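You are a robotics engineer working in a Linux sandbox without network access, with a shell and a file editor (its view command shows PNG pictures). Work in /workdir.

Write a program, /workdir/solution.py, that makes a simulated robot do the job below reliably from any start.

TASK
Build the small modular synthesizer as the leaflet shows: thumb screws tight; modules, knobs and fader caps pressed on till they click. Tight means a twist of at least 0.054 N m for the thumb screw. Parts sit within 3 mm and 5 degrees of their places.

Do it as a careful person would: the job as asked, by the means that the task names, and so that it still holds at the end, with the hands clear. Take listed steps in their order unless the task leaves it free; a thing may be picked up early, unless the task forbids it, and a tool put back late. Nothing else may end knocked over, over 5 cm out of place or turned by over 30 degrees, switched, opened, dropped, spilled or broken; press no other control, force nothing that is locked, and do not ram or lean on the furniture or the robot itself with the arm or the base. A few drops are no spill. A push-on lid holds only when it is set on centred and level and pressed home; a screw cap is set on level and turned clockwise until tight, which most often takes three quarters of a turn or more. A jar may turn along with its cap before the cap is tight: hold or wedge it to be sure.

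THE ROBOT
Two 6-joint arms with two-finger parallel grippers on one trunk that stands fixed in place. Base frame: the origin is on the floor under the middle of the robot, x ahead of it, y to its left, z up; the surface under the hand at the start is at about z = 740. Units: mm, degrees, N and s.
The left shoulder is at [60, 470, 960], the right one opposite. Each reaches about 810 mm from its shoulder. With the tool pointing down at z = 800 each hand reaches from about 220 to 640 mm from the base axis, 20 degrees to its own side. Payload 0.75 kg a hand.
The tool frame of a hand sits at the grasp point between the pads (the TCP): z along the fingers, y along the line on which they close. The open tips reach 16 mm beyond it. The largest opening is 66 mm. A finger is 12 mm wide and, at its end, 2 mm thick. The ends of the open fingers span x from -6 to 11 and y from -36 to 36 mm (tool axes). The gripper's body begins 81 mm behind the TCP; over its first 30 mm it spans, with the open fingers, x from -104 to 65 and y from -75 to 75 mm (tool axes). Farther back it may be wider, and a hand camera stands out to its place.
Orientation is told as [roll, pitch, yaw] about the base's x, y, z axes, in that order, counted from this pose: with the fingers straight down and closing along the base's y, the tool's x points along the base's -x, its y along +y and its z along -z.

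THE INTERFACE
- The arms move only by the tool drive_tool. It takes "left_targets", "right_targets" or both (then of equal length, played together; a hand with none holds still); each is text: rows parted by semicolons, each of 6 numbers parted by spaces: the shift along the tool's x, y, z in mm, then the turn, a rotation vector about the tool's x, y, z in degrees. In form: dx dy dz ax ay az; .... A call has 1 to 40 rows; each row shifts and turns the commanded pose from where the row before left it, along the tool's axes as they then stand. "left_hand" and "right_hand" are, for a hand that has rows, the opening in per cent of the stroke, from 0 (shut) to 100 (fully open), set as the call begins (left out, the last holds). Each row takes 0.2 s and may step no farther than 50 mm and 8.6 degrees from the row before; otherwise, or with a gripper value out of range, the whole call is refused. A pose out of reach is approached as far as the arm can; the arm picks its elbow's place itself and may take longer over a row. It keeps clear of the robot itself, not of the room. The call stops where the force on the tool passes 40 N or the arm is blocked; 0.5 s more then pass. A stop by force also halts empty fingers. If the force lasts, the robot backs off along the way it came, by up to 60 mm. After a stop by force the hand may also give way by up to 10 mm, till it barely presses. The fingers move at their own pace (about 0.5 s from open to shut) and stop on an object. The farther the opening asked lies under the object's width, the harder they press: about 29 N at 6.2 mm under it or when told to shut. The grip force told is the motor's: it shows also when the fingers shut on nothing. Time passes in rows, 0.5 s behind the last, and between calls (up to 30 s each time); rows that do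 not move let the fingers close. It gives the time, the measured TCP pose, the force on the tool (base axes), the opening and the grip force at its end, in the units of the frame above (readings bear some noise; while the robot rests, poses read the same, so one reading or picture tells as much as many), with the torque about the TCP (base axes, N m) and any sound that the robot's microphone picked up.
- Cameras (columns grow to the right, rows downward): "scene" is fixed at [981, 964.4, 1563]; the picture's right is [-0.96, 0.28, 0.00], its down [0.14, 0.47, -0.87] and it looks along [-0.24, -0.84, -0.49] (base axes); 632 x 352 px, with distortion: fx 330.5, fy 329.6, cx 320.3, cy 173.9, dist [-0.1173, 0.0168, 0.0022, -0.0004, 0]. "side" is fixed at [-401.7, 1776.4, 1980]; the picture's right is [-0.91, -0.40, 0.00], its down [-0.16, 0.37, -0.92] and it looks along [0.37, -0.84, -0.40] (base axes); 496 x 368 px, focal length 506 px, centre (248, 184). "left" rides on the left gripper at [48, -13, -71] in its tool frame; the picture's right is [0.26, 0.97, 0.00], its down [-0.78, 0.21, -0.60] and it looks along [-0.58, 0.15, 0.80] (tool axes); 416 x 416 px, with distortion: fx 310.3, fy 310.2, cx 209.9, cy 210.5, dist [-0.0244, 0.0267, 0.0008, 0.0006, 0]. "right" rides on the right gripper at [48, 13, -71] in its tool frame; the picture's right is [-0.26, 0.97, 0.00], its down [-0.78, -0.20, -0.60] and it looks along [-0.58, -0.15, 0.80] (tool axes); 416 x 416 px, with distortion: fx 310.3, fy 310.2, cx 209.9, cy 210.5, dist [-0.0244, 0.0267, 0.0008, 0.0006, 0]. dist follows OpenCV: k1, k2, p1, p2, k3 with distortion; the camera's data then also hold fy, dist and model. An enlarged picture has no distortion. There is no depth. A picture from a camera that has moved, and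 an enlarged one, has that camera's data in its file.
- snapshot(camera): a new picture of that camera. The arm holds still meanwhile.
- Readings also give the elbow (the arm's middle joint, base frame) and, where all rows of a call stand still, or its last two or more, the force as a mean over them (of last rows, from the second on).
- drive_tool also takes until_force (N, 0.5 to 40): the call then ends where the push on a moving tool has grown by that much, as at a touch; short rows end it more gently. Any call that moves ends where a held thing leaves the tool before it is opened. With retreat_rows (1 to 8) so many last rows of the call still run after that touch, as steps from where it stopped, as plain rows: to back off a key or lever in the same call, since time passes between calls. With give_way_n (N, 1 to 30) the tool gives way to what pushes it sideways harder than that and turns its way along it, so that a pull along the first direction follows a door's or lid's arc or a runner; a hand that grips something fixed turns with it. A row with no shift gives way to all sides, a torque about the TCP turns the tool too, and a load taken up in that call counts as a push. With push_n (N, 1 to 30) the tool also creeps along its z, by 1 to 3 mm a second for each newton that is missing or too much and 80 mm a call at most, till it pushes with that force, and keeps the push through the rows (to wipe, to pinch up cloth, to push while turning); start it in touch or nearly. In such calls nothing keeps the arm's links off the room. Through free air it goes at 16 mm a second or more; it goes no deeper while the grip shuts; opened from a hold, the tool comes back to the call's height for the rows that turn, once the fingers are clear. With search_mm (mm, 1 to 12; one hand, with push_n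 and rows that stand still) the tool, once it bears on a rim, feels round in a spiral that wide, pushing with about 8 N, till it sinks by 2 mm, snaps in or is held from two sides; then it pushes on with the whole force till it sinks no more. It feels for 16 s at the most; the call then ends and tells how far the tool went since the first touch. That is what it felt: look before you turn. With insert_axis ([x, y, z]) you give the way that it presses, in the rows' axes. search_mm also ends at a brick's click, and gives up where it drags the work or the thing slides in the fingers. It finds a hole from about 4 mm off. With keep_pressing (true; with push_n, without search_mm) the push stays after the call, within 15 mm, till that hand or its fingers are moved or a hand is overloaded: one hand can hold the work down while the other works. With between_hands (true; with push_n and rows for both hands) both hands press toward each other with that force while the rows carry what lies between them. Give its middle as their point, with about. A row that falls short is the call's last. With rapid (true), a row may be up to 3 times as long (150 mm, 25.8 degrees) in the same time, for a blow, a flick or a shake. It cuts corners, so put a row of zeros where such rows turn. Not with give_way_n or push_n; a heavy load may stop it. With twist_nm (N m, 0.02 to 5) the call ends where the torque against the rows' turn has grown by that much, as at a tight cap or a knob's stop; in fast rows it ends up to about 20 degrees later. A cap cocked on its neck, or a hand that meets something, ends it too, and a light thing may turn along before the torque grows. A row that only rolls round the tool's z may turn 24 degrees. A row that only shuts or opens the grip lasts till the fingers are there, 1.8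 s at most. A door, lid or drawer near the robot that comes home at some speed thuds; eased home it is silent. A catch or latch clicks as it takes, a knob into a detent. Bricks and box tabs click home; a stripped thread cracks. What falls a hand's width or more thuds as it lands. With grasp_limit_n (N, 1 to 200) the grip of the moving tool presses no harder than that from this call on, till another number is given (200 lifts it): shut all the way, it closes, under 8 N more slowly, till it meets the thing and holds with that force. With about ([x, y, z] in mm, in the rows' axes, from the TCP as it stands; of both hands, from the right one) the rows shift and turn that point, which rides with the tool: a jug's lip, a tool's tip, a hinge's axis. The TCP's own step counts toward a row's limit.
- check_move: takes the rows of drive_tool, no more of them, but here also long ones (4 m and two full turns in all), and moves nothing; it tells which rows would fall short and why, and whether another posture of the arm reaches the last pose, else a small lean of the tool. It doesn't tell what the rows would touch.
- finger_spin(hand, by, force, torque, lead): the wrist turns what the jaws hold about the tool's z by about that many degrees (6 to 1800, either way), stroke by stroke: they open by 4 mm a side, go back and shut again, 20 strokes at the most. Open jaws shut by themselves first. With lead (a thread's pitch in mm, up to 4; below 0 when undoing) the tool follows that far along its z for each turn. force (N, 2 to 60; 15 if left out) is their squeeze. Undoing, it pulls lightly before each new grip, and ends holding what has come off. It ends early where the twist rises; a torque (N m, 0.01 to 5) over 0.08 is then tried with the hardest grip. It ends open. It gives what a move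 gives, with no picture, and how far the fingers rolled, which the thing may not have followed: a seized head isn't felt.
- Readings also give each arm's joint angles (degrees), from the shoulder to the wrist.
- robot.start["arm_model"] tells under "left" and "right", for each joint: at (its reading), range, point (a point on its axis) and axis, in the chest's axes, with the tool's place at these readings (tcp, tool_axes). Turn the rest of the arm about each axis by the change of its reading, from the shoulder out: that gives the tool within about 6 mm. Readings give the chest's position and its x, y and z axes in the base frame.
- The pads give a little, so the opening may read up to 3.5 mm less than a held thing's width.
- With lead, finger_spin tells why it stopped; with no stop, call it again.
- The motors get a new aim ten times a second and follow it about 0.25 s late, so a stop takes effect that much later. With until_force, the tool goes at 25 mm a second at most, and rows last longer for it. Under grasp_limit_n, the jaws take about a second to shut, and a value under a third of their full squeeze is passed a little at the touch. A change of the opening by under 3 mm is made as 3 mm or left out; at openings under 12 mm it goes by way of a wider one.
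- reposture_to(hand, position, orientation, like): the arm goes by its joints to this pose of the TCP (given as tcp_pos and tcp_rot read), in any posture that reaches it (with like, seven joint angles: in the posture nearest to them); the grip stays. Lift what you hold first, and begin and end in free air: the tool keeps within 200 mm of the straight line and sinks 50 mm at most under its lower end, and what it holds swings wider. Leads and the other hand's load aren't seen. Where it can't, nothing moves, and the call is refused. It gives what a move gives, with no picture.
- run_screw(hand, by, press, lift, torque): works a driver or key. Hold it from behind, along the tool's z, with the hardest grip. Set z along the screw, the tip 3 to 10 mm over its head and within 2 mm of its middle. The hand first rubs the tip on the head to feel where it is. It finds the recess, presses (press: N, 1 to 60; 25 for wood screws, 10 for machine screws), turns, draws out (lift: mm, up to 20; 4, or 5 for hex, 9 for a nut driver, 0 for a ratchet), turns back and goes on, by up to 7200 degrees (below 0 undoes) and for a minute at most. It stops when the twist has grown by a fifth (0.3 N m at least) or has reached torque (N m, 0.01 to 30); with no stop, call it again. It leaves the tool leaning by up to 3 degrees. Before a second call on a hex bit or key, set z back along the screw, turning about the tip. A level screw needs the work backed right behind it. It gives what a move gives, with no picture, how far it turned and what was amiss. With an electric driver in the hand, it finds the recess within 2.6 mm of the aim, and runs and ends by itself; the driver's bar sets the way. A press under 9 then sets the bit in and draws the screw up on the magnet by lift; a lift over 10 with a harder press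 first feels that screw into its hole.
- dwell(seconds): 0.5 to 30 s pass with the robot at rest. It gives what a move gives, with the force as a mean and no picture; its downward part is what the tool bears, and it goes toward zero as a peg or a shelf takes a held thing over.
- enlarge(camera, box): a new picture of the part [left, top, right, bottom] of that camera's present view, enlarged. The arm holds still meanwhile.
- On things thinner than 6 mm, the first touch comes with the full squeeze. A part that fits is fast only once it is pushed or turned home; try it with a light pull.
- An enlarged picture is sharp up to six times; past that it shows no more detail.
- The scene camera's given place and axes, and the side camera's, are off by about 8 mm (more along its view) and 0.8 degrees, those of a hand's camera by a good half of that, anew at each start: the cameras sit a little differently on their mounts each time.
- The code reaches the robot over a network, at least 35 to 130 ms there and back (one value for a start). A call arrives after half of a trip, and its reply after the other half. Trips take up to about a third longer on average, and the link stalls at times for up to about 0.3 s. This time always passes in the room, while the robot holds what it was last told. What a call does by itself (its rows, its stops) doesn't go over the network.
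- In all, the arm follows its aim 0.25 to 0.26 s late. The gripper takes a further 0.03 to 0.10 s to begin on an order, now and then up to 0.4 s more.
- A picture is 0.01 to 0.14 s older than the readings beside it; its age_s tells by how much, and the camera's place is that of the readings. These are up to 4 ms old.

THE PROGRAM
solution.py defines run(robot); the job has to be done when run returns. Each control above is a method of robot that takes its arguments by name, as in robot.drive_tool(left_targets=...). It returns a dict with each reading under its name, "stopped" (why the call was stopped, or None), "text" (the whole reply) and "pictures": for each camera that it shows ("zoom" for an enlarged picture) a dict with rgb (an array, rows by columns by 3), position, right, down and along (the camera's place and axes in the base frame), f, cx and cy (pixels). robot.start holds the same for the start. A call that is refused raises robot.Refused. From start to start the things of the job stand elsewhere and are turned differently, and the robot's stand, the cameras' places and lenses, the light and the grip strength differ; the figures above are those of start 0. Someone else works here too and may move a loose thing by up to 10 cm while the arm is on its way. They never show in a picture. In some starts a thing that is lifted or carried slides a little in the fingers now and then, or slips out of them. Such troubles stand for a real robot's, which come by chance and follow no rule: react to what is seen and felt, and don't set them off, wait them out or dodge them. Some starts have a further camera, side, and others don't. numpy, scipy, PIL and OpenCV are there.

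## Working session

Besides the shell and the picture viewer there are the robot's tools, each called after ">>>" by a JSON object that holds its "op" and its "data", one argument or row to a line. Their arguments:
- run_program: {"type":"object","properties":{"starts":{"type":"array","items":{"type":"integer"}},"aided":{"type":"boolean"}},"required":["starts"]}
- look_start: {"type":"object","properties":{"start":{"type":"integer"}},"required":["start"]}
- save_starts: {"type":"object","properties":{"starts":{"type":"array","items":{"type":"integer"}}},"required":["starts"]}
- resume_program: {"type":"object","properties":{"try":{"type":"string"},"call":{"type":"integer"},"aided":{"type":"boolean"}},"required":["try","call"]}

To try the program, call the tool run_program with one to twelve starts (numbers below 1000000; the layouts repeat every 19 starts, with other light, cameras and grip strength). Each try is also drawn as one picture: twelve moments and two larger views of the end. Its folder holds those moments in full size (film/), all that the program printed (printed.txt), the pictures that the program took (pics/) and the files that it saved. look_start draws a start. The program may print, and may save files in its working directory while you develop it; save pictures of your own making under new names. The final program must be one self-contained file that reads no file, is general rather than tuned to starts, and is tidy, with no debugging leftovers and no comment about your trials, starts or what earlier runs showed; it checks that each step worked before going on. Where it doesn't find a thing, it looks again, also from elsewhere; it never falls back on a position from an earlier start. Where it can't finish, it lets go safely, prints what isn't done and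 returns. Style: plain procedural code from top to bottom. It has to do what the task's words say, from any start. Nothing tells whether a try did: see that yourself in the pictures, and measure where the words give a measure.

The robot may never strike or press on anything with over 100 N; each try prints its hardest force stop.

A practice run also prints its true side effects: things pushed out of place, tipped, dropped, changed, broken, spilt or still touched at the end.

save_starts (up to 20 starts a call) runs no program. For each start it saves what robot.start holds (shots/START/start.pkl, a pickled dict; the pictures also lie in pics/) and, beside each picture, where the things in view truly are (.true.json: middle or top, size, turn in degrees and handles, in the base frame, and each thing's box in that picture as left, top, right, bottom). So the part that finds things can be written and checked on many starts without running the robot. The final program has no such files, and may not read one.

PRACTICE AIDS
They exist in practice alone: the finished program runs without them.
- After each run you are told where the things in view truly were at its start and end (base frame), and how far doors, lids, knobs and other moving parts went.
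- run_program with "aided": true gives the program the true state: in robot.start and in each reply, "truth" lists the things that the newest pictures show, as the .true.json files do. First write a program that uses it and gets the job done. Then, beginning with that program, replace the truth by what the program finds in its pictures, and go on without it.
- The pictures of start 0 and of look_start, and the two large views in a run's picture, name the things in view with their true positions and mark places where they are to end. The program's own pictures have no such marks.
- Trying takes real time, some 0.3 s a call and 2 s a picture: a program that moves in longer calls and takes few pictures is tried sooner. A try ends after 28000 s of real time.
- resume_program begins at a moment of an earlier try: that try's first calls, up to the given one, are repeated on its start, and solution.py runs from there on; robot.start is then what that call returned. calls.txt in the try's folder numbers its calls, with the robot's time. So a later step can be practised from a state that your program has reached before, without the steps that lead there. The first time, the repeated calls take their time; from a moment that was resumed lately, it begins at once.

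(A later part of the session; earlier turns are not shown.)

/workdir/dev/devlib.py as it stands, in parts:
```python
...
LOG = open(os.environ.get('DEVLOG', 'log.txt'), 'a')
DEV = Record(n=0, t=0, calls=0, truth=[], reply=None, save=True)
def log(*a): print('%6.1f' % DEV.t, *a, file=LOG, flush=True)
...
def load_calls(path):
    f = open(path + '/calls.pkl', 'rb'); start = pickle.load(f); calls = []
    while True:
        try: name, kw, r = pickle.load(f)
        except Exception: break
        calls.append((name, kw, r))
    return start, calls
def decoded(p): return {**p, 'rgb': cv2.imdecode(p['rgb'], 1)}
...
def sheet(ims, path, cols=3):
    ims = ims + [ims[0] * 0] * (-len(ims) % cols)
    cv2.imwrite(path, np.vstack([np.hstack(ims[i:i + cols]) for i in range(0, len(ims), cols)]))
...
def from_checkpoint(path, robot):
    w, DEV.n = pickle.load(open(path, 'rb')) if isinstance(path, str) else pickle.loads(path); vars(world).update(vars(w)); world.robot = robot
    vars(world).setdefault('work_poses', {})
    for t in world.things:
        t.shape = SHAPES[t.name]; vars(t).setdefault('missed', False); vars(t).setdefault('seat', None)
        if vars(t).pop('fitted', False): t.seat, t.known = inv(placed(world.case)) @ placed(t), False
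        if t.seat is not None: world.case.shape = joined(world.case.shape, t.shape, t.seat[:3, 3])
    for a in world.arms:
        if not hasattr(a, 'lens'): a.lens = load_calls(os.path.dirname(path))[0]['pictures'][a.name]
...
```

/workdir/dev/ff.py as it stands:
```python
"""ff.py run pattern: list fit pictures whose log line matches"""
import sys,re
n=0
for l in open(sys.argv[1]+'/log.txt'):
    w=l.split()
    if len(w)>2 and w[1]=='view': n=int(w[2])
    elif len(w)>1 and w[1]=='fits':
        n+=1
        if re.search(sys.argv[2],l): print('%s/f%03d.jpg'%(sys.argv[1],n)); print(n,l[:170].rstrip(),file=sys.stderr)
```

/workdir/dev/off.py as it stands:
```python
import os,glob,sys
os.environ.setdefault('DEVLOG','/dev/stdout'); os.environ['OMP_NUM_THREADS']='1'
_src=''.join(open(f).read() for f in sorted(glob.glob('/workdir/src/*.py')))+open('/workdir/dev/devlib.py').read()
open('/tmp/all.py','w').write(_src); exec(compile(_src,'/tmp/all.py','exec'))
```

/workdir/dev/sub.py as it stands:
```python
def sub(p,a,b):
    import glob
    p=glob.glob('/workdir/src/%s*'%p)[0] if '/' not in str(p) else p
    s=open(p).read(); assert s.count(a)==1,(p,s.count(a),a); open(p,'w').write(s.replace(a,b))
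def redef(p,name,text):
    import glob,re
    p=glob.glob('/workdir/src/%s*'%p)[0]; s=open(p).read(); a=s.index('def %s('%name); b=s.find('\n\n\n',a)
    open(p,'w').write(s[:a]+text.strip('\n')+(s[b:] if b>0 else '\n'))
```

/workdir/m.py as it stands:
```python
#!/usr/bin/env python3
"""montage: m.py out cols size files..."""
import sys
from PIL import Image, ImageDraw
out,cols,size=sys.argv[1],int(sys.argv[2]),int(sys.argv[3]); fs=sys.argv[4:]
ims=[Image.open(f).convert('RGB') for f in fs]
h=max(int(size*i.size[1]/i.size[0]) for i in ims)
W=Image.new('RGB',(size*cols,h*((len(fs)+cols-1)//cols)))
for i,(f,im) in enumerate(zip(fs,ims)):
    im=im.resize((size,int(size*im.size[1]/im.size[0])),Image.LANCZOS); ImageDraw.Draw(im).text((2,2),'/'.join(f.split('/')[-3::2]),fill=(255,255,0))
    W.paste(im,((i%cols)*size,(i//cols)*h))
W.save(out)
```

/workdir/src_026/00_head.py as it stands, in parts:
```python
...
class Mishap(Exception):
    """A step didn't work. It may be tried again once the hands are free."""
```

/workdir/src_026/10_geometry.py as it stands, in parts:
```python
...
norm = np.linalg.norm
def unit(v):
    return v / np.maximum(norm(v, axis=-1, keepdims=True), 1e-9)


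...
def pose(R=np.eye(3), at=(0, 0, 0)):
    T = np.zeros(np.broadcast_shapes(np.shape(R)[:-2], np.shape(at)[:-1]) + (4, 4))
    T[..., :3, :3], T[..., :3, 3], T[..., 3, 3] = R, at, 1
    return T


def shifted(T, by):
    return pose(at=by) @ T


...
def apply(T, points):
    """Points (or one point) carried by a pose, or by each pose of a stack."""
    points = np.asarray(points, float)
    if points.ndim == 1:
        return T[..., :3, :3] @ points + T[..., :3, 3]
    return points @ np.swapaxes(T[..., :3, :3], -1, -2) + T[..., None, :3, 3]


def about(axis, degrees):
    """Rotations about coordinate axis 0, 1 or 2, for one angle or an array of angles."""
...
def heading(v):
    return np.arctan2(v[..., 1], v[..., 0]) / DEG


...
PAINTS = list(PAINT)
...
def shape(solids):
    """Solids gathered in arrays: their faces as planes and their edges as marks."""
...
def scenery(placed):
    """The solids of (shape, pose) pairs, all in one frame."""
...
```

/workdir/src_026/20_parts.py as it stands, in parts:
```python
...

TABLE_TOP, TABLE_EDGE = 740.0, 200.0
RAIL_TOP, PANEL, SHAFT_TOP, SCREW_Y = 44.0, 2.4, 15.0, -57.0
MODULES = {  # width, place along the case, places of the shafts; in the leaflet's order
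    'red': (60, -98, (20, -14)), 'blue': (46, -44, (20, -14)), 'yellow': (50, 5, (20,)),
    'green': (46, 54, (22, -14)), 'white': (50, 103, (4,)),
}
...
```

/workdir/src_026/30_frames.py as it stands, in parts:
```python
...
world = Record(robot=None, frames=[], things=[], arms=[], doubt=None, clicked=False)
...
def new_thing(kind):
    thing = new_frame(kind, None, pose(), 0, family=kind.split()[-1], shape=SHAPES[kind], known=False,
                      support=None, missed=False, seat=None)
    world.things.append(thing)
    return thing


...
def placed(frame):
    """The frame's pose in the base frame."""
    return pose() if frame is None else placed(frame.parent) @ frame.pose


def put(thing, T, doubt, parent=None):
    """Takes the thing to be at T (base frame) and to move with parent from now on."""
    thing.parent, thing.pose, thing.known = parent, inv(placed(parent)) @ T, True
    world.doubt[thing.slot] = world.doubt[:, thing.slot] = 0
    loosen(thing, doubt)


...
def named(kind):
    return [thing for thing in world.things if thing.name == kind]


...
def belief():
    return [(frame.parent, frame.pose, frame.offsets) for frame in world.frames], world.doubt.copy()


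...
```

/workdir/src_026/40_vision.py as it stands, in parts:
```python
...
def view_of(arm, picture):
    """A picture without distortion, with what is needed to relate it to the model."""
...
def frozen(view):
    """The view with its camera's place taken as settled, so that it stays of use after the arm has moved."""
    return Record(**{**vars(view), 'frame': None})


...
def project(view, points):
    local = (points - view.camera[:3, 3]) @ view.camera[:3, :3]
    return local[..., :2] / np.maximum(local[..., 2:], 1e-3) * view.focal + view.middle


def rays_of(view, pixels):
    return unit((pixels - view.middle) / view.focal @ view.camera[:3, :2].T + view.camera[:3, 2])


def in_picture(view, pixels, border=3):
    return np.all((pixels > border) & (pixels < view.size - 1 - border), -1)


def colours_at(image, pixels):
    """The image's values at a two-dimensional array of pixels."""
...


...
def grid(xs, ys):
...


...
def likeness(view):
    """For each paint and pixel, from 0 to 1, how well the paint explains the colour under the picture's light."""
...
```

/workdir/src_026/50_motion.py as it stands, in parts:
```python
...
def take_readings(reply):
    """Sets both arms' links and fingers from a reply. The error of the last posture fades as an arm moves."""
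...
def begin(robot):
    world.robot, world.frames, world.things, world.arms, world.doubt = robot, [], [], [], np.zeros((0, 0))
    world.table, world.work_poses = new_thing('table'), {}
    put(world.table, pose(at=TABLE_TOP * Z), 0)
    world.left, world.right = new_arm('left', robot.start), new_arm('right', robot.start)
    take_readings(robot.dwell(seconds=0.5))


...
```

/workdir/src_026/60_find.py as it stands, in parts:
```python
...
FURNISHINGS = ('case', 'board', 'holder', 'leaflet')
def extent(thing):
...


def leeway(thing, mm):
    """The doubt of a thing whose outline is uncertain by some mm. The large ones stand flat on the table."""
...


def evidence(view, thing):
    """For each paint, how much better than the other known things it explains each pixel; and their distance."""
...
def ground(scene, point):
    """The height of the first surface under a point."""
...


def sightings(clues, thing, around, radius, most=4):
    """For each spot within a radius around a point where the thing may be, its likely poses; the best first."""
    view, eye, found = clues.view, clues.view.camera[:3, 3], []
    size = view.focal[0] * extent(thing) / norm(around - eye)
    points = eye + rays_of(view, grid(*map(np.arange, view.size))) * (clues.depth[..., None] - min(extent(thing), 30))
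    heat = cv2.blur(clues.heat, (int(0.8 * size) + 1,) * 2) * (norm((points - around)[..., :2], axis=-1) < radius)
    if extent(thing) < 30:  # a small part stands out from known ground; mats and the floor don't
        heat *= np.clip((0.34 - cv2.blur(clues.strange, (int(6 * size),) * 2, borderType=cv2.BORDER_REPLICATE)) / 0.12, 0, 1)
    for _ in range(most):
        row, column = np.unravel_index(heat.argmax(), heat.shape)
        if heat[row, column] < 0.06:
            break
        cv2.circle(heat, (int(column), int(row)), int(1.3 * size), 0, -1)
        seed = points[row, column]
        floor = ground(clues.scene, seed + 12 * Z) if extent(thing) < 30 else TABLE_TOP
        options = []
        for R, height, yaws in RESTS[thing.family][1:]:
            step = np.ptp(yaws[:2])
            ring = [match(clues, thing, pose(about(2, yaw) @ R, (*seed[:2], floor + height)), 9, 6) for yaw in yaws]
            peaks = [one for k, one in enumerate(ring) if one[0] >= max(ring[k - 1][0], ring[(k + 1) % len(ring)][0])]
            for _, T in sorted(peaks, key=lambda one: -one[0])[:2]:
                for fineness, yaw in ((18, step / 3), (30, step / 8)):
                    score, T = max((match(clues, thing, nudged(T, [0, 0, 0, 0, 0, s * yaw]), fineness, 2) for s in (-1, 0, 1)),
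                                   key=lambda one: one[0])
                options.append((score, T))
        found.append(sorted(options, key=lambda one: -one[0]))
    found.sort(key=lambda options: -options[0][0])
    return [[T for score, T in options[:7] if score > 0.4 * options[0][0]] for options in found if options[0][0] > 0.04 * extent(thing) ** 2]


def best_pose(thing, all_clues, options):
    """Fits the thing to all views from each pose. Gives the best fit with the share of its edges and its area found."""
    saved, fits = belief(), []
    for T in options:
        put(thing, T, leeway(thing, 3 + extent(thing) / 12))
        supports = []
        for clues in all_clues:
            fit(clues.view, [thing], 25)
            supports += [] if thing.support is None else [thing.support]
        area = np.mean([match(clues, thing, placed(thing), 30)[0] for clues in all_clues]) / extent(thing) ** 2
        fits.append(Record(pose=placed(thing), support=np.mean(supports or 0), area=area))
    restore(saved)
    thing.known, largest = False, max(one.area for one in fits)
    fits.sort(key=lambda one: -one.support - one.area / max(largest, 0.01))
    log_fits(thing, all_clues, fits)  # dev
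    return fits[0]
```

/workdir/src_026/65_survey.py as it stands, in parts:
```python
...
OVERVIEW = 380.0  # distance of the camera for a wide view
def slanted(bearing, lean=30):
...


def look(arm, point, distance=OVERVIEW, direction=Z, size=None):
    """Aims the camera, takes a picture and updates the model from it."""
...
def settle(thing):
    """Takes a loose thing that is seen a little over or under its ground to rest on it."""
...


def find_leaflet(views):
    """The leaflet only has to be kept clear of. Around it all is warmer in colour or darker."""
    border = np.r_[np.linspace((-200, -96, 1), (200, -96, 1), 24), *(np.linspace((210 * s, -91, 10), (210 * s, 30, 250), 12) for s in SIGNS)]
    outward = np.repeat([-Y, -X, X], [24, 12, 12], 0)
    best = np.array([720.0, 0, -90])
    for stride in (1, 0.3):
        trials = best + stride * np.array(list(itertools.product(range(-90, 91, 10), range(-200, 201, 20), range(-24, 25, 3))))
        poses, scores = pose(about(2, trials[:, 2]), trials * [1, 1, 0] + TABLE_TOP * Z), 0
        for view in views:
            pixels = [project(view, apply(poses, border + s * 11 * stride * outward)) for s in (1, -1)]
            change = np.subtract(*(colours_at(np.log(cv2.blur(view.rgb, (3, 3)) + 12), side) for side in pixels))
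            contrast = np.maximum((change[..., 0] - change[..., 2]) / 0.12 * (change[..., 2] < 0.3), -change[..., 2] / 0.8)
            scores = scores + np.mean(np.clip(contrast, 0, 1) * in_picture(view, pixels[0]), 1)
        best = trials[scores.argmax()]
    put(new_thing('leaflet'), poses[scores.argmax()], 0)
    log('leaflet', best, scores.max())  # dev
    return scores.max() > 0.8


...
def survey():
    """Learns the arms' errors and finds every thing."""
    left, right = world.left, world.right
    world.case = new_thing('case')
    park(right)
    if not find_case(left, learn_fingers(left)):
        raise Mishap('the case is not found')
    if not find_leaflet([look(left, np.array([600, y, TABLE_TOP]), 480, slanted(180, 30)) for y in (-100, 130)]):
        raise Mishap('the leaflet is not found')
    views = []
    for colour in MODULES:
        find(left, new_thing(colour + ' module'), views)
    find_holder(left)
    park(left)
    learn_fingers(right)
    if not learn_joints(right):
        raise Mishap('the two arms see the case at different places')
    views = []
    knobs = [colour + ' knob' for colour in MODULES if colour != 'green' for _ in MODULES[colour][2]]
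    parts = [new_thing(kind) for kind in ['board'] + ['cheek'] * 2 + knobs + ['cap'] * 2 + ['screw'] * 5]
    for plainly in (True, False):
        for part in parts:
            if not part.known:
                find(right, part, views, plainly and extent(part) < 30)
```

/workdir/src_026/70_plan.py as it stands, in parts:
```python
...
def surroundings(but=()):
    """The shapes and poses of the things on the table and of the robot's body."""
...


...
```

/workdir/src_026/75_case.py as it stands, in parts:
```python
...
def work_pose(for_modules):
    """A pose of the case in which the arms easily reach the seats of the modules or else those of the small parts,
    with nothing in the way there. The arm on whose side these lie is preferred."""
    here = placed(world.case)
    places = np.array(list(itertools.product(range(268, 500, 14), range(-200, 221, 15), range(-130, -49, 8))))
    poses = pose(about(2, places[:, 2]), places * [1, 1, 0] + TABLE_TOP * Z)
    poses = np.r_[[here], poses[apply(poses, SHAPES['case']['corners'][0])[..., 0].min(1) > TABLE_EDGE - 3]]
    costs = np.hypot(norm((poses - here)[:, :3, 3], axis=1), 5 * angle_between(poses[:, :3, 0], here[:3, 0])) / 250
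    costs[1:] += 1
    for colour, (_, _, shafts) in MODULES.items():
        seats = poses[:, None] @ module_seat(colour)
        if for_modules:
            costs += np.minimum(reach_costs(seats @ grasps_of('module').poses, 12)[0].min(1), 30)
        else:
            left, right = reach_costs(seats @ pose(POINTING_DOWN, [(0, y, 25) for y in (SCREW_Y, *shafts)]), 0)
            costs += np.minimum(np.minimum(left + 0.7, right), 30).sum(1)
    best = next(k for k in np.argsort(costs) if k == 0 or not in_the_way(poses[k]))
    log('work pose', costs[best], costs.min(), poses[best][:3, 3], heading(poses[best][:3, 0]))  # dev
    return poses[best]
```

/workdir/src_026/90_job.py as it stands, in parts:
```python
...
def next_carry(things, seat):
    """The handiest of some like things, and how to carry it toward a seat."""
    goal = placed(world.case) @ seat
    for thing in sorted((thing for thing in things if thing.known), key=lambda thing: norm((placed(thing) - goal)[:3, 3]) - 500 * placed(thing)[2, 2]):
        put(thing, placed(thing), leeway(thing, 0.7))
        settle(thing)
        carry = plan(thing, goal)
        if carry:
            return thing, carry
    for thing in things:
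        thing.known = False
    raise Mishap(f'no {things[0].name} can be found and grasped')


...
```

```bash
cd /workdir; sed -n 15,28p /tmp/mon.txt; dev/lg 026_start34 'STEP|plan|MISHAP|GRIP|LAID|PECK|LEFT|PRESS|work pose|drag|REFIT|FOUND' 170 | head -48
```

```text
19:52:42
%Cpu(s):  0.0 us,  0.0 sy,  0.0 ni,100.0 id,  0.0 wa,  0.0 hi,  0.0 si,  0.0 st 
    1 root      10 -10   70220  17068  10052 S   0.0   0.4   1:28.34 process_a+
    2 root      20   0       0      0      0 S   0.0   0.0   0:00.01 kthreadd
    3 root      20   0       0      0      0 S   0.0   0.0   0:00.00 pool_work+
    4 root       0 -20       0      0      0 I   0.0   0.0   0:00.00 kworker/R+
    5 root       0 -20       0      0      0 I   0.0   0.0   0:00.00 kworker/R+
19:54:42
%Cpu(s):  0.0 us,  2.4 sy,  0.0 ni, 97.6 id,  0.0 wa,  0.0 hi,  0.0 si,  0.0 st 
    1 root      10 -10   69672  16528  10052 S   0.0   0.4   1:28.84 process_a+
    2 root      20   0       0      0      0 S   0.0   0.0   0:00.01 kthreadd
    3 root      20   0       0      0      0 S   0.0   0.0   0:00.00 pool_work+
    4 root       0 -20       0      0      0 I   0.0   0.0   0:00.00 kworker/R+
    5 root       0 -20       0      0      0 I   0.0   0.0   0:00.00 kworker/R+
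 279.6 STEP 0 cheek
 279.6 plan cheek [ 531.6 -360.7  772.9] yaw -0.5 tilt 1.7 cost 0.1 checks 9 r [ 532. -361.  773.] lean 2/2 op 13 > r [ 507. -208.  771.] lean 0/-0 op 13
 290.0 GRIP cheek 15.0 16 [-1.06 -1.52  0.12]
 303.7 PECK cheek [0. 0. 0.] [ 0.04  5.69 32.78  0.89  1.14 -0.1 ] [-2. -2. 13.]
 310.1 PECK cheek [0. 0. 0.] [ 0.36  5.62 31.87  1.45  1.79 -0.83] [-3. -4. 13.]
 316.5 PECK cheek [0. 0. 0.] [ 0.11  5.23 31.4   1.05  1.79 -0.86] [-5. -4. 14.]
 323.2 PECK cheek [1.2 0.  0. ] [ 0.58  3.92 31.06  0.02  2.05 -0.43] [-4. -6. 16.]
 329.6 PECK cheek [-1.07  0.9   0.  ] [-0.11  3.51 30.4  -0.12  1.87 -0.14] [-1. -2. 20.]
 336.1 PECK cheek [ 0.28 -1.58  0.  ] [ 0.91  3.12 30.07 -0.28  1.6  -0.38] [ 3. -1. 14.]
 348.7 PECK cheek [0.9  1.56 0.  ] [-0.19  2.89 12.33  0.83  0.97 -0.03] [-12.  -7.  18.]
 353.6 REFIT cheek False 0.7 [0. 0. 0. 0. 0. 0.]
 353.6 LEFT cheek [-2.14  0.    0.51 -0.11 -0.3  -0.25] False
 358.4 PRESSED False right [ -2.36  -4.15 -17.81] [ 3.4  2.5 14.2]
 361.1 MISHAP the cheek isn't fast
 366.0 STEP 0 cheek
 384.5 PRESSED False right [-2.28 -0.41  0.04] [ 3.63  1.1  17.32]
 387.2 STEP 1 cheek
 387.2 plan cheek [ 663.5 -437.3  763. ] yaw 29.8 tilt 0.6 cost 5.8 checks 58 r [ 664. -437.  763.] lean 30/1 op 13 > r [325. -30. 763.] lean 30/0 op 13 > l [325. -30. 76
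 396.3 GRIP cheek 15.0 16 [-0.72 -0.37 -0.34]
 410.9 LAID [ 0.47  1.78 -0.4   1.15  0.68 -0.08]
 414.8 plan cheek [326.3 -27.9 763.7] yaw 60.0 tilt 0.7 cost 2.6 checks 52 l [326. -28. 764.] lean 9/-0 op 13 > l [573.  67. 771.] lean 10/0 op 13
 426.5 REFIT cheek False 0.73 [0. 0. 0. 0. 0. 0.]
 433.9 GRIP cheek 15.0 16 [0.78 0.7  0.62]
 454.7 PECK cheek [0. 0. 0.] [ 1.19 -0.51 -1.48  1.33 -1.23 -0.35] [ 1. -4. 12.]
 459.0 LEFT cheek [-0.02  0.05  0.45 -0.18 -0.02 -0.41] False
 470.3 PRESSED False left [-1.47  1.65 -0.64] [ 1.36 -0.93 12.27]
 473.1 STEP 2 red module
 473.1 work pose 10.799174774785396 2.054972361215076 [268. -50. 740.] -90.0
 516.5    drag [array([-6.67, -0.33, -0.28]), array([-7.62,  1.11,  0.26])] [16.7  8.7  3.4]
 518.5    drag [array([-3.41,  0.15, -0.63]), array([-4.35,  1.67,  0.71])] [15.6  9.3  0.9]
 520.1    drag [array([-4.39,  0.62, -0.41]), array([-2.09,  2.28,  0.91])] [14.8  9.   1.5]
 521.7    drag [array([-1.31, -0.42, -0.42]), array([-1.57,  1.13,  1.15])] [13.3  8.   0.7]
 523.4    drag [array([-4.5 , -0.91, -0.4 ]), array([-4.44,  0.84,  1.53])] [12.   6.2  1.4]
 525.0    drag [array([-4.29,  0.46, -0.27]), array([-1.72,  2.14,  1.73])] [11.9  8.6 -0.5]
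 526.6    drag [array([-2.44, -0.47, -0.22]), array([-1.74,  1.32,  1.84])] [12.2  8.3 -0.1]
 528.3    drag [array([-3.2 , -0.09, -0.23]), array([-2.56,  1.39,  2.09])] [10.7  7.   0.2]
 529.9    drag [array([0.99, 0.02, 2.65]), array([0.65, 1.57, 4.12])] [ 9.4  7.1 -0.2]
 531.5    drag [array([ 1.73, -0.55,  4.71]), array([1.71, 0.55, 4.28])] [ 7.6 10.   0.3]
 533.2    drag [array([-2.82, -0.15,  2.09]), array([-0.84,  2.09,  1.73])] [ 7.4  7.  -0.2]
 534.8    drag [array([-0.14, -0.59,  1.63]), array([1.27, 1.38, 1.97])] [ 1.5  2.8 -1.7]
 667.3 FOUND AGAIN False case [268. -50. 740.] yaw -90.0 tilt 0.0
 667.3 MISHAP the case is lost
 669.5 STEP 2 red module
 791.0 FOUND AGAIN False case [268. -50. 740.] yaw -90.0 tilt 0.0
 791.0 MISHAP the case is lost
 913.5 FOUND AGAIN False case [268. -50. 740.] yaw -90.0 tilt 0.0
 913.5 MISHAP the case is lost
1035.6 FOUND AGAIN False case [268. -50. 740.] yaw -90.0 tilt 0.0
```

```bash
cd /workdir && n=$(awk '$1>534 && $1<560 && $2=="view" {print $3}' runs/026_start34/log.txt | head -2); m=$(awk '$1>295 && $1<312 && $2=="view" {print $3}' runs/026_start34/log.txt | tail -1);  python3 m.py /tmp/a.png 3 420 $(for k in $n $m; do printf "runs/026_start34/v%03d.jpg " $k; done); python3 - <<'E'
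import cv2,numpy as np
ims=[cv2.imread(f'/workdir/shots/{s}/pics/000_scene.png') for s in (0,15,2,16)]
cv2.imwrite('/tmp/b.png',np.vstack([np.hstack(ims[:2]),np.hstack(ims[2:])]))
E
```

```text
(no output)
```

View /tmp/a.png

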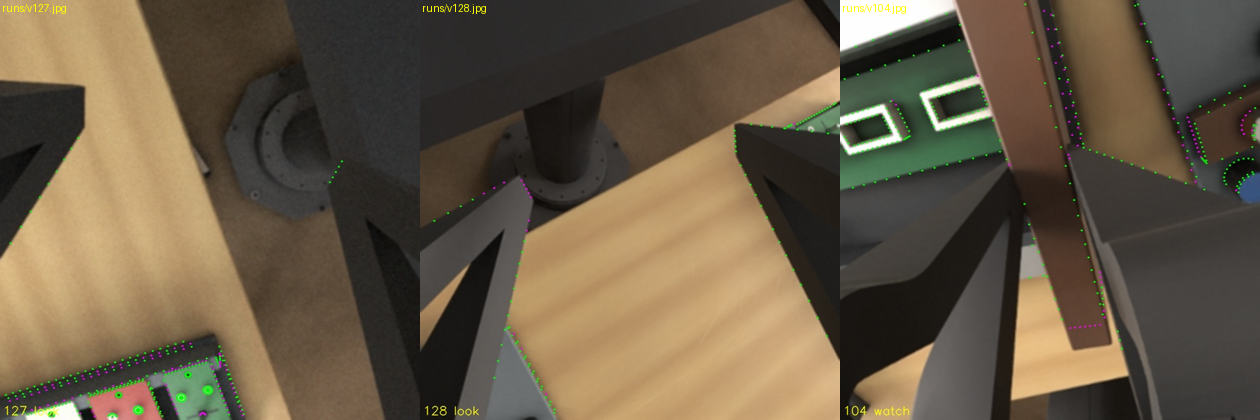

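View /tmp/b.png

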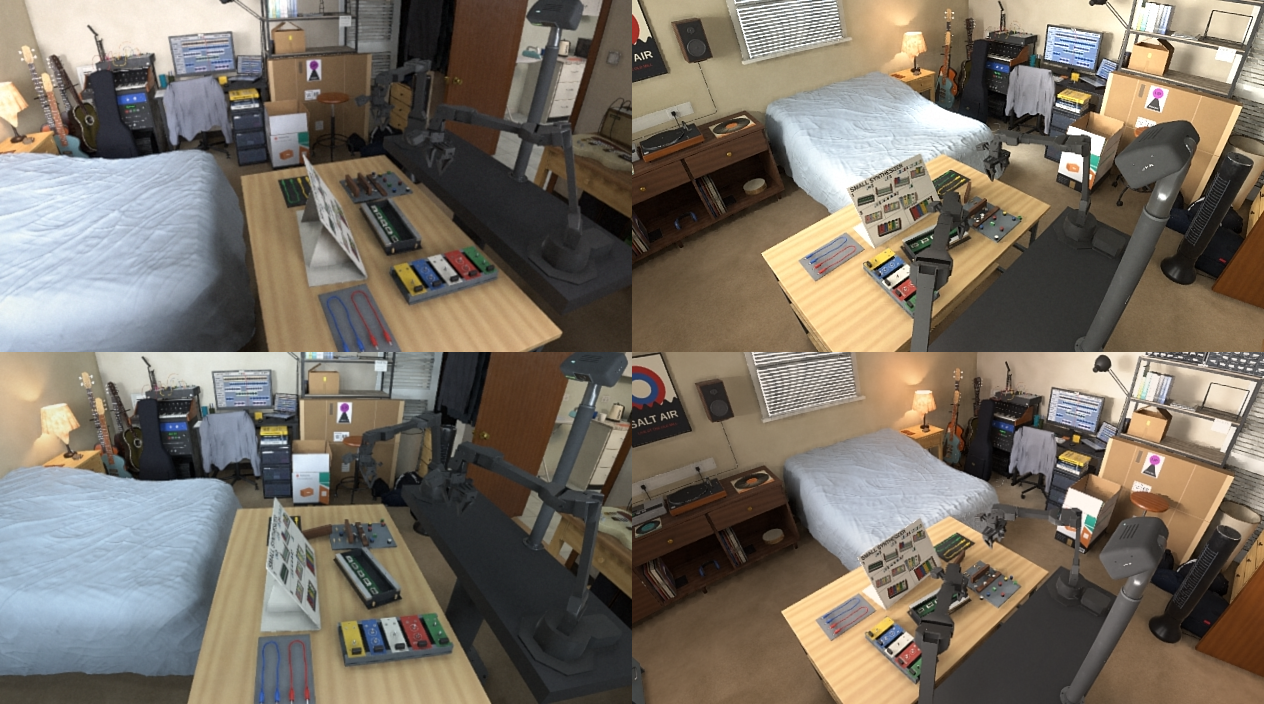

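```bash
cd /workdir; ls -l --time-style=full-iso runs/026_start55/{v001.jpg,log.txt,film.png} runs/026_start28/film.png runs/026_start34/film.png | cut -c25-; awk '$1>290 && $1<304' runs/026_start34/log.txt | sed -E 's/lag \[[^]]*\]//' | cut -c1-130; python3 dev/ff.py runs/026_start55 cheek 2>&1 >/dev/null | cut -c1-140 | head -14;  dev/lg 026_start28 'STEP|plan|MISHAP|LAID|work pose|REFIT.*True|FOUND|fits' 200 | awk '$1>400' | head -60
```

```text
 1331126 1970-01-01 00:00:00.000000000 +0000 runs/026_start28/film.png
 1331354 1970-01-01 00:00:00.000000000 +0000 runs/026_start34/film.png
 1356883 1970-01-01 00:00:00.000000000 +0000 runs/026_start55/film.png
   86551 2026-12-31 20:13:39.739670113 +0000 runs/026_start55/log.txt
 292.2    . r 6 [ 531.4 -359.6  825.1]  F [ 1.  2. -7.] w 15.0 32.8
 294.8    . r 10 [ 505.3 -210.7  837.6]  F [-10.  -6.   1.] w 15.0 33.5
 294.8 view 101 watch case:0.90 board:0.62 cheek:0.93 blue_knob:0.78 screw:0.99
 294.8        cheek [ 509.3 -211.2  821.3] yaw 78.8 tilt 0.9 in tool [ 2.12  0.04 15.93] [ 0.05  0.   -1.  ]
 296.1    . r 2 [ 505.2 -211.9  828.3]  F [-10.  -5.   1.] w 15.0 33.0
 297.1    . r 2 [ 508.8 -209.1  822.3]  F [4. 3. 7.] w 15.0 33.0
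 298.1    . r 2 [ 508.7 -209.3  822.3]  F [-2. -3. 12.] w 15.0 33.1
 298.1 view 102 watch finger_1:0.85 case:0.93 board:0.67 cheek:0.93 blue_knob:0.83 screw:0.56
 298.1        cheek [ 512.4 -209.2  806.4] yaw 77.6 tilt 4.5 in tool [ 2.52 -0.   15.93] [ 0.12  0.01 -0.99]
 299.6    . r 3 [ 510.  -208.9  819.2]  F [ 2.  1. 23.] w 15.0 33.0
 300.6    . r 2 [ 509.8 -209.   819.3]  F [ 5.  1. 15.] w 15.0 32.4
 301.7    . r 2 [ 509.8 -208.7  819.4]  F [-0. -1. 12.] w 15.0 33.3
 302.7    . r 2 [ 509.8 -208.7  819.4]  F [-1. -3. 14.] w 15.0 33.4
 303.7    . r 2 [ 509.8 -208.6  819.4]  F [-2. -2. 13.] w 15.0 32.6
 303.7 PECK cheek [0. 0. 0.] [ 0.04  5.69 32.78  0.89  1.14 -0.1 ] [-2. -2. 13.]
39  136.7 fits cheek s0.38 a0.39 [ 560. -291.  756.] tilt 90 hz 173 hx -97 | s0.21 a0.17 [ 546. -284.  762.] tilt 169 hz -154 hx -20
47  156.1 fits cheek s0.89 a0.49 [ 426. -308.  772.] tilt 1 hz 140 hx -0 | s0.66 a0.48 [ 426. -308.  772.] tilt 179 hz -40 hx 180
50  163.3 fits cheek s0.44 a0.39 [ 560. -292.  757.] tilt 89 hz 173 hx -104 | s0.16 a0.12 [ 541. -291.  766.] tilt 178 hz -100 hx -9
53  173.0 fits cheek s0.19 a0.14 [ 686. -395.  751.] tilt 88 hz -17 hx 43 | s0.21 a0.12 [ 716. -426.  757.] tilt 100 hz -81 hx 124
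60  191.2 fits cheek s0.17 a-0.33 [351. -61. 751.] tilt 98 hz 152 hx -63
121  333.3 fits cheek s0.47 a0.25 [ 559. -298.  768.] tilt 89 hz 172 hx -101 | s0.47 a0.25 [ 559. -298.  768.] tilt 91 hz -8 hx -101
124  342.1 fits cheek s0.37 a0.16 [ 659. -393.  765.] tilt 91 hz -180 hx 77 | s0.41 a0.10 [ 719. -444.  750.] tilt 91 hz 1 hx -137
127  350.2 fits cheek s0.19 a-0.23 [336. -42. 756.] tilt 95 hz 170 hx 37 | s0.24 a-0.54 [355. -64. 762.] tilt 87 hz -21 hx -91
148  405.6 fits cheek s0.28 a-0.22 [350. -52. 759.] tilt 86 hz -6 hx -16 | s0.24 a-0.64 [ 360. -119.  751.] tilt 91 hz -8 hx 176
153  419.6 fits cheek s0.08 a-0.27 [394. 676. 750.] tilt 90 hz -78 hx 10 | s0.08 a-0.36 [395. 681. 768.] tilt 1 hz 122 hx 99
157  432.7 fits cheek s0.45 a0.42 [ 559. -292.  755.] tilt 91 hz -6 hx -105 | s0.18 a0.13 [ 545. -291.  767.] tilt 172 hz -55 hx 174
169  467.2 fits cheek s0.19 a-0.37 [354. -59. 752.] tilt 95 hz 152 hx -74
190  564.9 fits cheek s0.02 a-0.19 [340. -48. 752.] tilt 90 hz -22 hx -35 | s0.28 a-0.40 [372.  48. 754.] tilt 83 hz 3 hx 55
195  578.6 fits cheek s0.08 a-0.16 [377. 662. 752.] tilt 92 hz -25 hx 177 | s0.06 a-0.28 [411. 682. 752.] tilt 90 hz -68 hx 15
 437.8 plan red module [364.6 398.7 776. ] yaw 2.0 tilt 0.1 cost 0.0 checks 2 l [365. 399. 776.] lean 0/-0 op 13 > l [398. 257. 786.] lean 0/-0 op 13
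 450.7 MISHAP the red module slipped out of the fingers
 455.1 STEP 2 red module
 459.4 fits red module s0.89 a1.02 [362. 398. 776.] tilt 1 hz -170 hx 1 | s0.59 a0.86 [367. 394. 757.] tilt 27 hz 110 hx -1
 459.4 plan red module [361.8 398.5 775.8] yaw 1.3 tilt 0.7 cost 0.0 checks 2 l [362. 398. 776.] lean 1/0 op 13 > l [398. 256. 786.] lean 0/-0 op 13
 506.9 STEP 3 blue module
 506.9 plan blue module [497.4 403.4 775.8] yaw 2.1 tilt 0.1 cost 0.0 checks 2 l [497. 403. 776.] lean 0/0 op 13 > l [399. 203. 786.] lean 0/-0 op 13
 553.8 STEP 4 yellow module
 553.8 plan yellow module [585.4 502.2 761.6] yaw -88.7 tilt 8.0 cost 0.2 checks 2 l [585. 502. 762.] lean 8/8 op 13 > l [400. 153. 786.] lean 0/-0 op 13
 601.2 STEP 5 green module
 601.2 plan green module [295.5 396.2 775.9] yaw 2.0 tilt 0.2 cost 0.0 checks 2 l [295. 396. 776.] lean 0/0 op 13 > l [401. 105. 786.] lean 0/-0 op 13
 641.4 STEP 6 white module
 641.4 plan white module [433.3 400.9 776.1] yaw 2.0 tilt 0.2 cost 0.2 checks 2 l [433. 401. 776.] lean 0/0 op 13 > l [401.  56. 786.] lean 0/-0 op 13
 688.5 STEP 7 screw
 688.5 work pose 8.451617169043116 2.077381372385292 [296. 100. 740.] -82.0
 743.1 plan screw [ 407.3 -199.7  769.3] yaw 3.8 tilt 5.3 cost 5.0 checks 7 r [ 407. -200.  769.] lean 25/-0 op 13 > r [230. 190. 795.] lean 30/0 op 13
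 912.0 STEP 8 screw
 912.0 plan screw [ 407.3 -235.6  769.3] yaw 1.7 tilt 0.4 cost 1.6 checks 9 r [ 407. -236.  769.] lean 20/0 op 13 > r [236. 137. 795.] lean 20/0 op 7
1072.1 STEP 9 screw
1072.1 plan screw [ 446. -129.  756.] yaw -76.6 tilt 89.1 cost 9.0 checks 176 r [ 446. -129.  756.] lean 21/-2 op 4 > r [ 415. -420.  747.] lean 20/0 op 13 > r [ 415. -420.  747.] lean 30/0 op 13 > r 
1100.6 LAID [-1.19  0.46  0.31 -0.22  0.34 -0.08]
1104.4 plan screw [ 413.5 -419.4  746.9] yaw -102.9 tilt 91.2 cost 6.2 checks 15 r [ 414. -419.  747.] lean 31/0 op 7 > r [ 408. -200.  770.] lean 60/0 op 13 > r [ 408. -200.  770.] lean 10/0 op 7 > r
1137.2 plan screw [ 406.6 -199.6  769.5] yaw 119.3 tilt 2.2 cost 0.5 checks 2 r [ 407. -200.  769.] lean 8/-0 op 7 > r [239.  98. 795.] lean 10/0 op 13
1288.9 STEP 10 screw
1288.9 plan screw [ 442.9 -228.5  755.9] yaw -98.0 tilt 89.8 cost 7.9 checks 141 r [ 443. -229.  756.] lean 4/4 op 7 > r [ 415. -420.  747.] lean 0/0 op 13 > r [ 415. -420.  747.] lean 30/0 op 13 > r 
1316.4 LAID [ 0.29 -0.46 -1.51 -0.01  0.1   0.35]
1320.2 plan screw [ 415.5 -420.6  746.8] yaw -158.2 tilt 90.2 cost 5.6 checks 11 r [ 416. -421.  747.] lean 30/-0 op 7 > r [ 407. -200.  770.] lean 60/0 op 7 > r [ 407. -200.  770.] lean 0/0 op 13 > r
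1367.1 plan screw [ 406.1 -199.1  769.1] yaw 119.6 tilt 2.4 cost 0.0 checks 2 r [ 406. -199.  769.] lean 2/0 op 13 > r [238.  55. 795.] lean 0/-0 op 7
1518.7 STEP 11 screw
1518.7 MISHAP no screw can be found and grasped
1527.6 STEP 11 screw
1533.3 fits screw s0.80 a0.43 [429. -94. 757.] tilt 85 hz -70 hx -101 | s0.61 a0.36 [428. -92. 753.] tilt 179 hz 151 hx -180
1533.3 MISHAP no screw can be found and grasped
1543.3 STEP 11 screw
1548.9 fits screw s0.84 a0.37 [428. -94. 757.] tilt 85 hz -70 hx -108 | s0.61 a0.34 [427. -93. 756.] tilt 171 hz -26 hx -180
1548.9 MISHAP no screw can be found and grasped
1559.0 STEP 11 screw
1564.9 fits screw s0.80 a0.38 [428. -94. 757.] tilt 85 hz -69 hx -106 | s0.44 a0.32 [428. -91. 756.] tilt 104 hz 109 hx -78
1564.9 MISHAP no screw can be found and grasped
1575.1 STEP 11 screw
1581.2 fits screw s0.78 a0.35 [427. -94. 757.] tilt 85 hz -70 hx -51 | s0.57 a0.31 [427. -92. 754.] tilt 172 hz 89 hx 166
1581.2 MISHAP no screw can be found and grasped
1591.4 STEP 11 screw
1597.3 fits screw s0.82 a0.34 [427. -94. 757.] tilt 85 hz -71 hx -43 | s0.58 a0.32 [426. -92. 755.] tilt 175 hz 46 hx -179
1597.3 MISHAP no screw can be found and graspedls: cannot access 'runs/026_start55/v001.jpg': No such file or directory
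```

```bash
cd /workdir; for r in 55 28 34; do ls runs/026_start$r | grep -c jpg; ls runs/026_start$r | grep jpg | sed -n '1p;$p'; done; python3 dev/ff.py runs/026_start28 screw 2>/dev/null | tail -1; python3 - <<'E'
import cv2,numpy as np,glob
fs=[sorted(glob.glob('runs/026_start28/f*.jpg'))[-1],'runs/026_start55/f050.jpg']
ims=[cv2.imread(f) for f in fs]; ims=[cv2.resize(i,None,fx=.68,fy=.68) for i in ims if i is not None]
cv2.imwrite('/tmp/a.png',np.hstack(ims))
E
```

```text
408
f001.jpg
v408.jpg
246
f001.jpg
v246.jpg
846
f001.jpg
v846.jpg
runs/026_start28/f243.jpg
```

View /tmp/a.png

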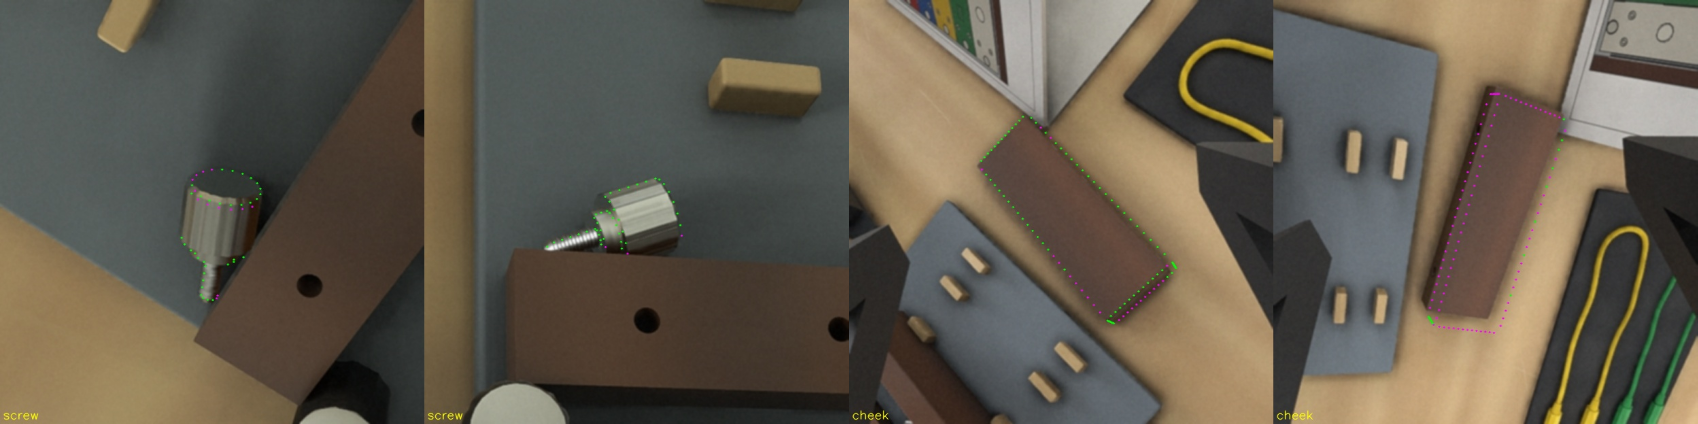

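```bash
cd /workdir
python3 - <<'E'
exec(open('dev/sub.py').read())
sub('20',"TABLE_TOP, TABLE_EDGE = 740.0, 200.0","TABLE_TOP = 740.0")
sub('50',"world.table, world.work_poses = new_thing('table'), {}","world.table, world.edge, world.work_poses = new_thing('table'), None, {}")
import glob
for f in glob.glob('src/*.py'):
    s=open(f).read(); open(f,'w').write(s.replace('TABLE_EDGE','world.edge'))
sub('75',"> world.edge - 3]","> world.edge]")
sub('75',"range(268, 500, 14)","np.arange(world.edge + 71, 520, 14)")
sub('65',"def find_leaflet(views):",'''def find_table_edge(views):
    """The table's near edge is where its top sharply ends against the darker floor."""
    trials, ys, scores = grid(np.arange(150, 400, 2.0), np.arange(-0.06, 0.061, 0.006)).reshape(-1, 2), np.arange(-350, 351, 10), 0
    lines = np.stack(np.broadcast_arrays(trials[:, :1] + trials[:, 1:] * ys, ys, TABLE_TOP), -1)
    for view in views:
        inner, outer = (project(view, lines + 4 * s * X) for s in (1, -1))
        light = np.log(cv2.blur(view.rgb.mean(-1), (3, 3)) + 12)
        contrast = np.clip((colours_at(light, inner) - colours_at(light, outer)) / 0.3, 0, 1)
        scores = scores + np.sum(contrast * in_picture(view, outer) * (colours_at(likeness(view)[PAINTS.index('table')], inner) > 0.3), 1)
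    middle, slant = trials[scores.argmax()]
    world.edge = middle + 200 * abs(slant)
    log('edge', middle, slant, scores.max(), scores[abs(trials[:, 0] - middle) > 25].max())  # dev
    return scores.max() > 15


def find_leaflet(views):''')
sub('65',"""    views = []
    for colour in MODULES:""","""    if not find_table_edge([look(left, np.array([260, y, TABLE_TOP]), OVERVIEW, slanted(0, 10)) for y in (0, 150)]):
        raise Mishap("the table's edge is not found")
    views = []
    for colour in MODULES:""")
redef('65','settle','@@')
sub('65','@@\n\n\n','')
sub('60',"def sightings(",'''def rested(scene, thing, T, limit):
    """The pose T, but on the ground if it has the thing within a limit over or under that."""
    gap = apply(T, thing.shape['marks'][:, :3])[:, 2].min() - ground(scene, T[:3, 3] + 5 * Z)
    return shifted(T, -gap * Z) if abs(gap) < limit else T


def sightings(''')
sub('60','''    """Fits the thing to all views from each pose. Gives the best fit with the share of its edges and its area found."""
    saved, fits = belief(), []
    for T in options:
        put(thing, T, leeway(thing, 3 + extent(thing) / 12))
''','''    """Fits the thing to all views from each pose, once free and once kept to its ground.
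    Gives the best fit with the share of its edges and its area found."""
    saved, fits, doubt = belief(), [], leeway(thing, 3 + extent(thing) / 12)
    starts = [(rested(all_clues[0].scene, thing, T, 6), np.minimum(doubt, leeway(thing, 1) * [99, 99, 1, 1, 1, 99])) for T in options]
    for T, doubt in starts + [(T, doubt) for T in options if thing.family not in FURNISHINGS]:
        put(thing, T, doubt)
''')
sub('90',"""        put(thing, placed(thing), leeway(thing, 0.7))
        settle(thing)
""","""        put(thing, rested(scenery(surroundings([thing])), thing, placed(thing), 4.5), leeway(thing, 0.7))
""")
sub('dev/devlib.py',"    vars(world).setdefault('work_poses', {})\n","    vars(world).setdefault('work_poses', {}); vars(world).setdefault('edge', 250)\n")
open('dev/devlib.py','a').write('''def recorded_views(run, tag, first=0, last=9999):
    """All pictures of a run as frozen views, with the calibration of a checkpoint: (call, time, view)"""
    start, calls = load_calls('/workdir/runs/' + run); from_checkpoint('/workdir/runs/%s/cp_%s.pkl' % (run, tag), None); out = []; t = 0
    for k, (name, kw, r) in enumerate(calls[:last]):
        if 'left_tcp_pos' in r and name != 'snapshot' and name != 'enlarge': take_readings(r); t = r['time']
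        elif k >= first: out.append((k, t, frozen(view_of(getattr(world, kw['camera']), decoded(list(r['pictures'].values())[0])))))
    return out
''')
E
cat > /tmp/e1.py <<'E'
import os,sys
exec(open('/workdir/dev/off.py').read()); DEV.save=False; LOG=sys.stdout
for run in sys.argv[1:]:
    V=recorded_views(run,'survey',0,130)
    def hit(v): r=rays_of(v,v.middle); return v.camera[:3,3]+r*(740-v.camera[2,3])/r[2]
    W=sorted([v for k,t,v in V if v.focal[0]<320 and v.camera[0,3]>250],key=lambda v:norm((hit(v)-[260,70,740])*[1,.4,1]))[:4]
    for pair in (W[:2],W[2:]): print(run,[hit(v)[:2].round() for v in pair],end=''); find_table_edge(pair)
E
python3 /tmp/e1.py 026_start55 026_start34 026_start28 025_start19 025_start23 025_start26
```

```text
026_start55 [array([340.,  58.]), array([341.,  58.])]   0.0 edge 170.0 0.005999999999999978 46.44068 18.203098
026_start55 [array([345., 190.]), array([345., 189.])]   0.0 edge 176.0 -0.01200000000000001 70.0 18.706594
026_start34 [array([346.,  44.]), array([348.,  46.])]   0.0 edge 286.0 -1.3877787807814457e-17 70.0 32.271378
026_start34 [array([349., -43.]), array([349., -43.])]   0.0 edge 284.0 -1.3877787807814457e-17 72.0 25.851183
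026_start28 [array([317.,  41.]), array([318.,  40.])]   0.0 edge 220.0 0.017999999999999988 73.73025 31.0
026_start28 [array([325., 178.]), array([325., 179.])]   0.0 edge 222.0 -1.3877787807814457e-17 86.0 37.902634
025_start19 [array([350., -42.]), array([351., -41.])]   0.0 edge 386.0 0.04199999999999998 55.265717 54.967834
025_start19 [array([374.,  59.]), array([375.,  61.])]   0.0 edge 388.0 0.02999999999999997 58.010063 55.99296
025_start23 [array([347.,  39.]), array([347.,  40.])]   0.0 edge 184.0 -1.3877787807814457e-17 52.19979 49.636684
025_start23 [array([352., -49.]), array([353., -48.])]   0.0 edge 188.0 0.011999999999999983 57.649864 49.95249
025_start26 [array([353.,  25.]), array([355.,  26.])]   0.0 edge 186.0 -0.006000000000000012 59.982666 17.106426
025_start26 [array([368., 165.]), array([368., 168.])]   0.0 edge 190.0 -0.006000000000000012 69.0 8.909443
```

```bash
cd /workdir && cat > /tmp/e2.py <<'E'
import os,sys
exec(open('/workdir/dev/off.py').read()); DEV.save=False; LOG=sys.stdout
ims=[]
for run,P in (('026_start55',(560,-290,748)),('025_start26',None)):
    V=recorded_views(run,'survey',0,200)
    ch=[t for t in named('cheek') if not t.known or placed(t)[2,2]<.5][0]; P=np.array(P or placed(ch)[:3,3]); ch.known=False
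    W=[v for k,t,v in V if v.focal[0]>320 and norm(project(v,P)-v.size/2)<v.size[0]*.2][:2]
    cl=[evidence(v,ch) for v in W]; opts=sum((sum(sightings(c,ch,P,50,1),[]) for c in cl),[]); t0=time.time(); b=best_pose(ch,cl,opts); print(len(opts),time.time()-t0)
    for v in W:
        for T in (b.pose,b.pose@pose(about(0,180))):
            c=-T[:3,2]@unit(v.camera[:3,3]-apply(T,-23*Z))
            if c>0.05:
                g=grid(np.arange(-75,75,.2),np.arange(-12,12,.2)); im=colours_at(v.rgb,project(v,apply(T,np.stack([g[...,1],g[...,0],0*g[...,0]-23],-1))))
                im=np.clip(im*1.8,0,255).astype(np.uint8)[...,::-1].copy(); cv2.putText(im,'%s cos %.2f hz %.0f'%(run,c,heading(T[:3,2])),(250,15),0,.5,(0,255,255)); ims.append(im)
sheet(ims,'/tmp/a.png',1)
E
python3 /tmp/e2.py
```

```text
   0.0 fits cheek s0.73 a0.57 [ 558. -289.  748.] tilt 90 hz 173 hx -111 | s0.30 a0.19 [ 545. -292.  762.] tilt 1 hz -82 hx -5
6 0.7124443054199219
   0.0 fits cheek s0.73 a0.53 [ 595. -300.  750.] tilt 89 hz 44 hx -10 | s0.36 a0.40 [ 601. -318.  768.] tilt 82 hz -137 hx -117
6 0.7054274082183838
```

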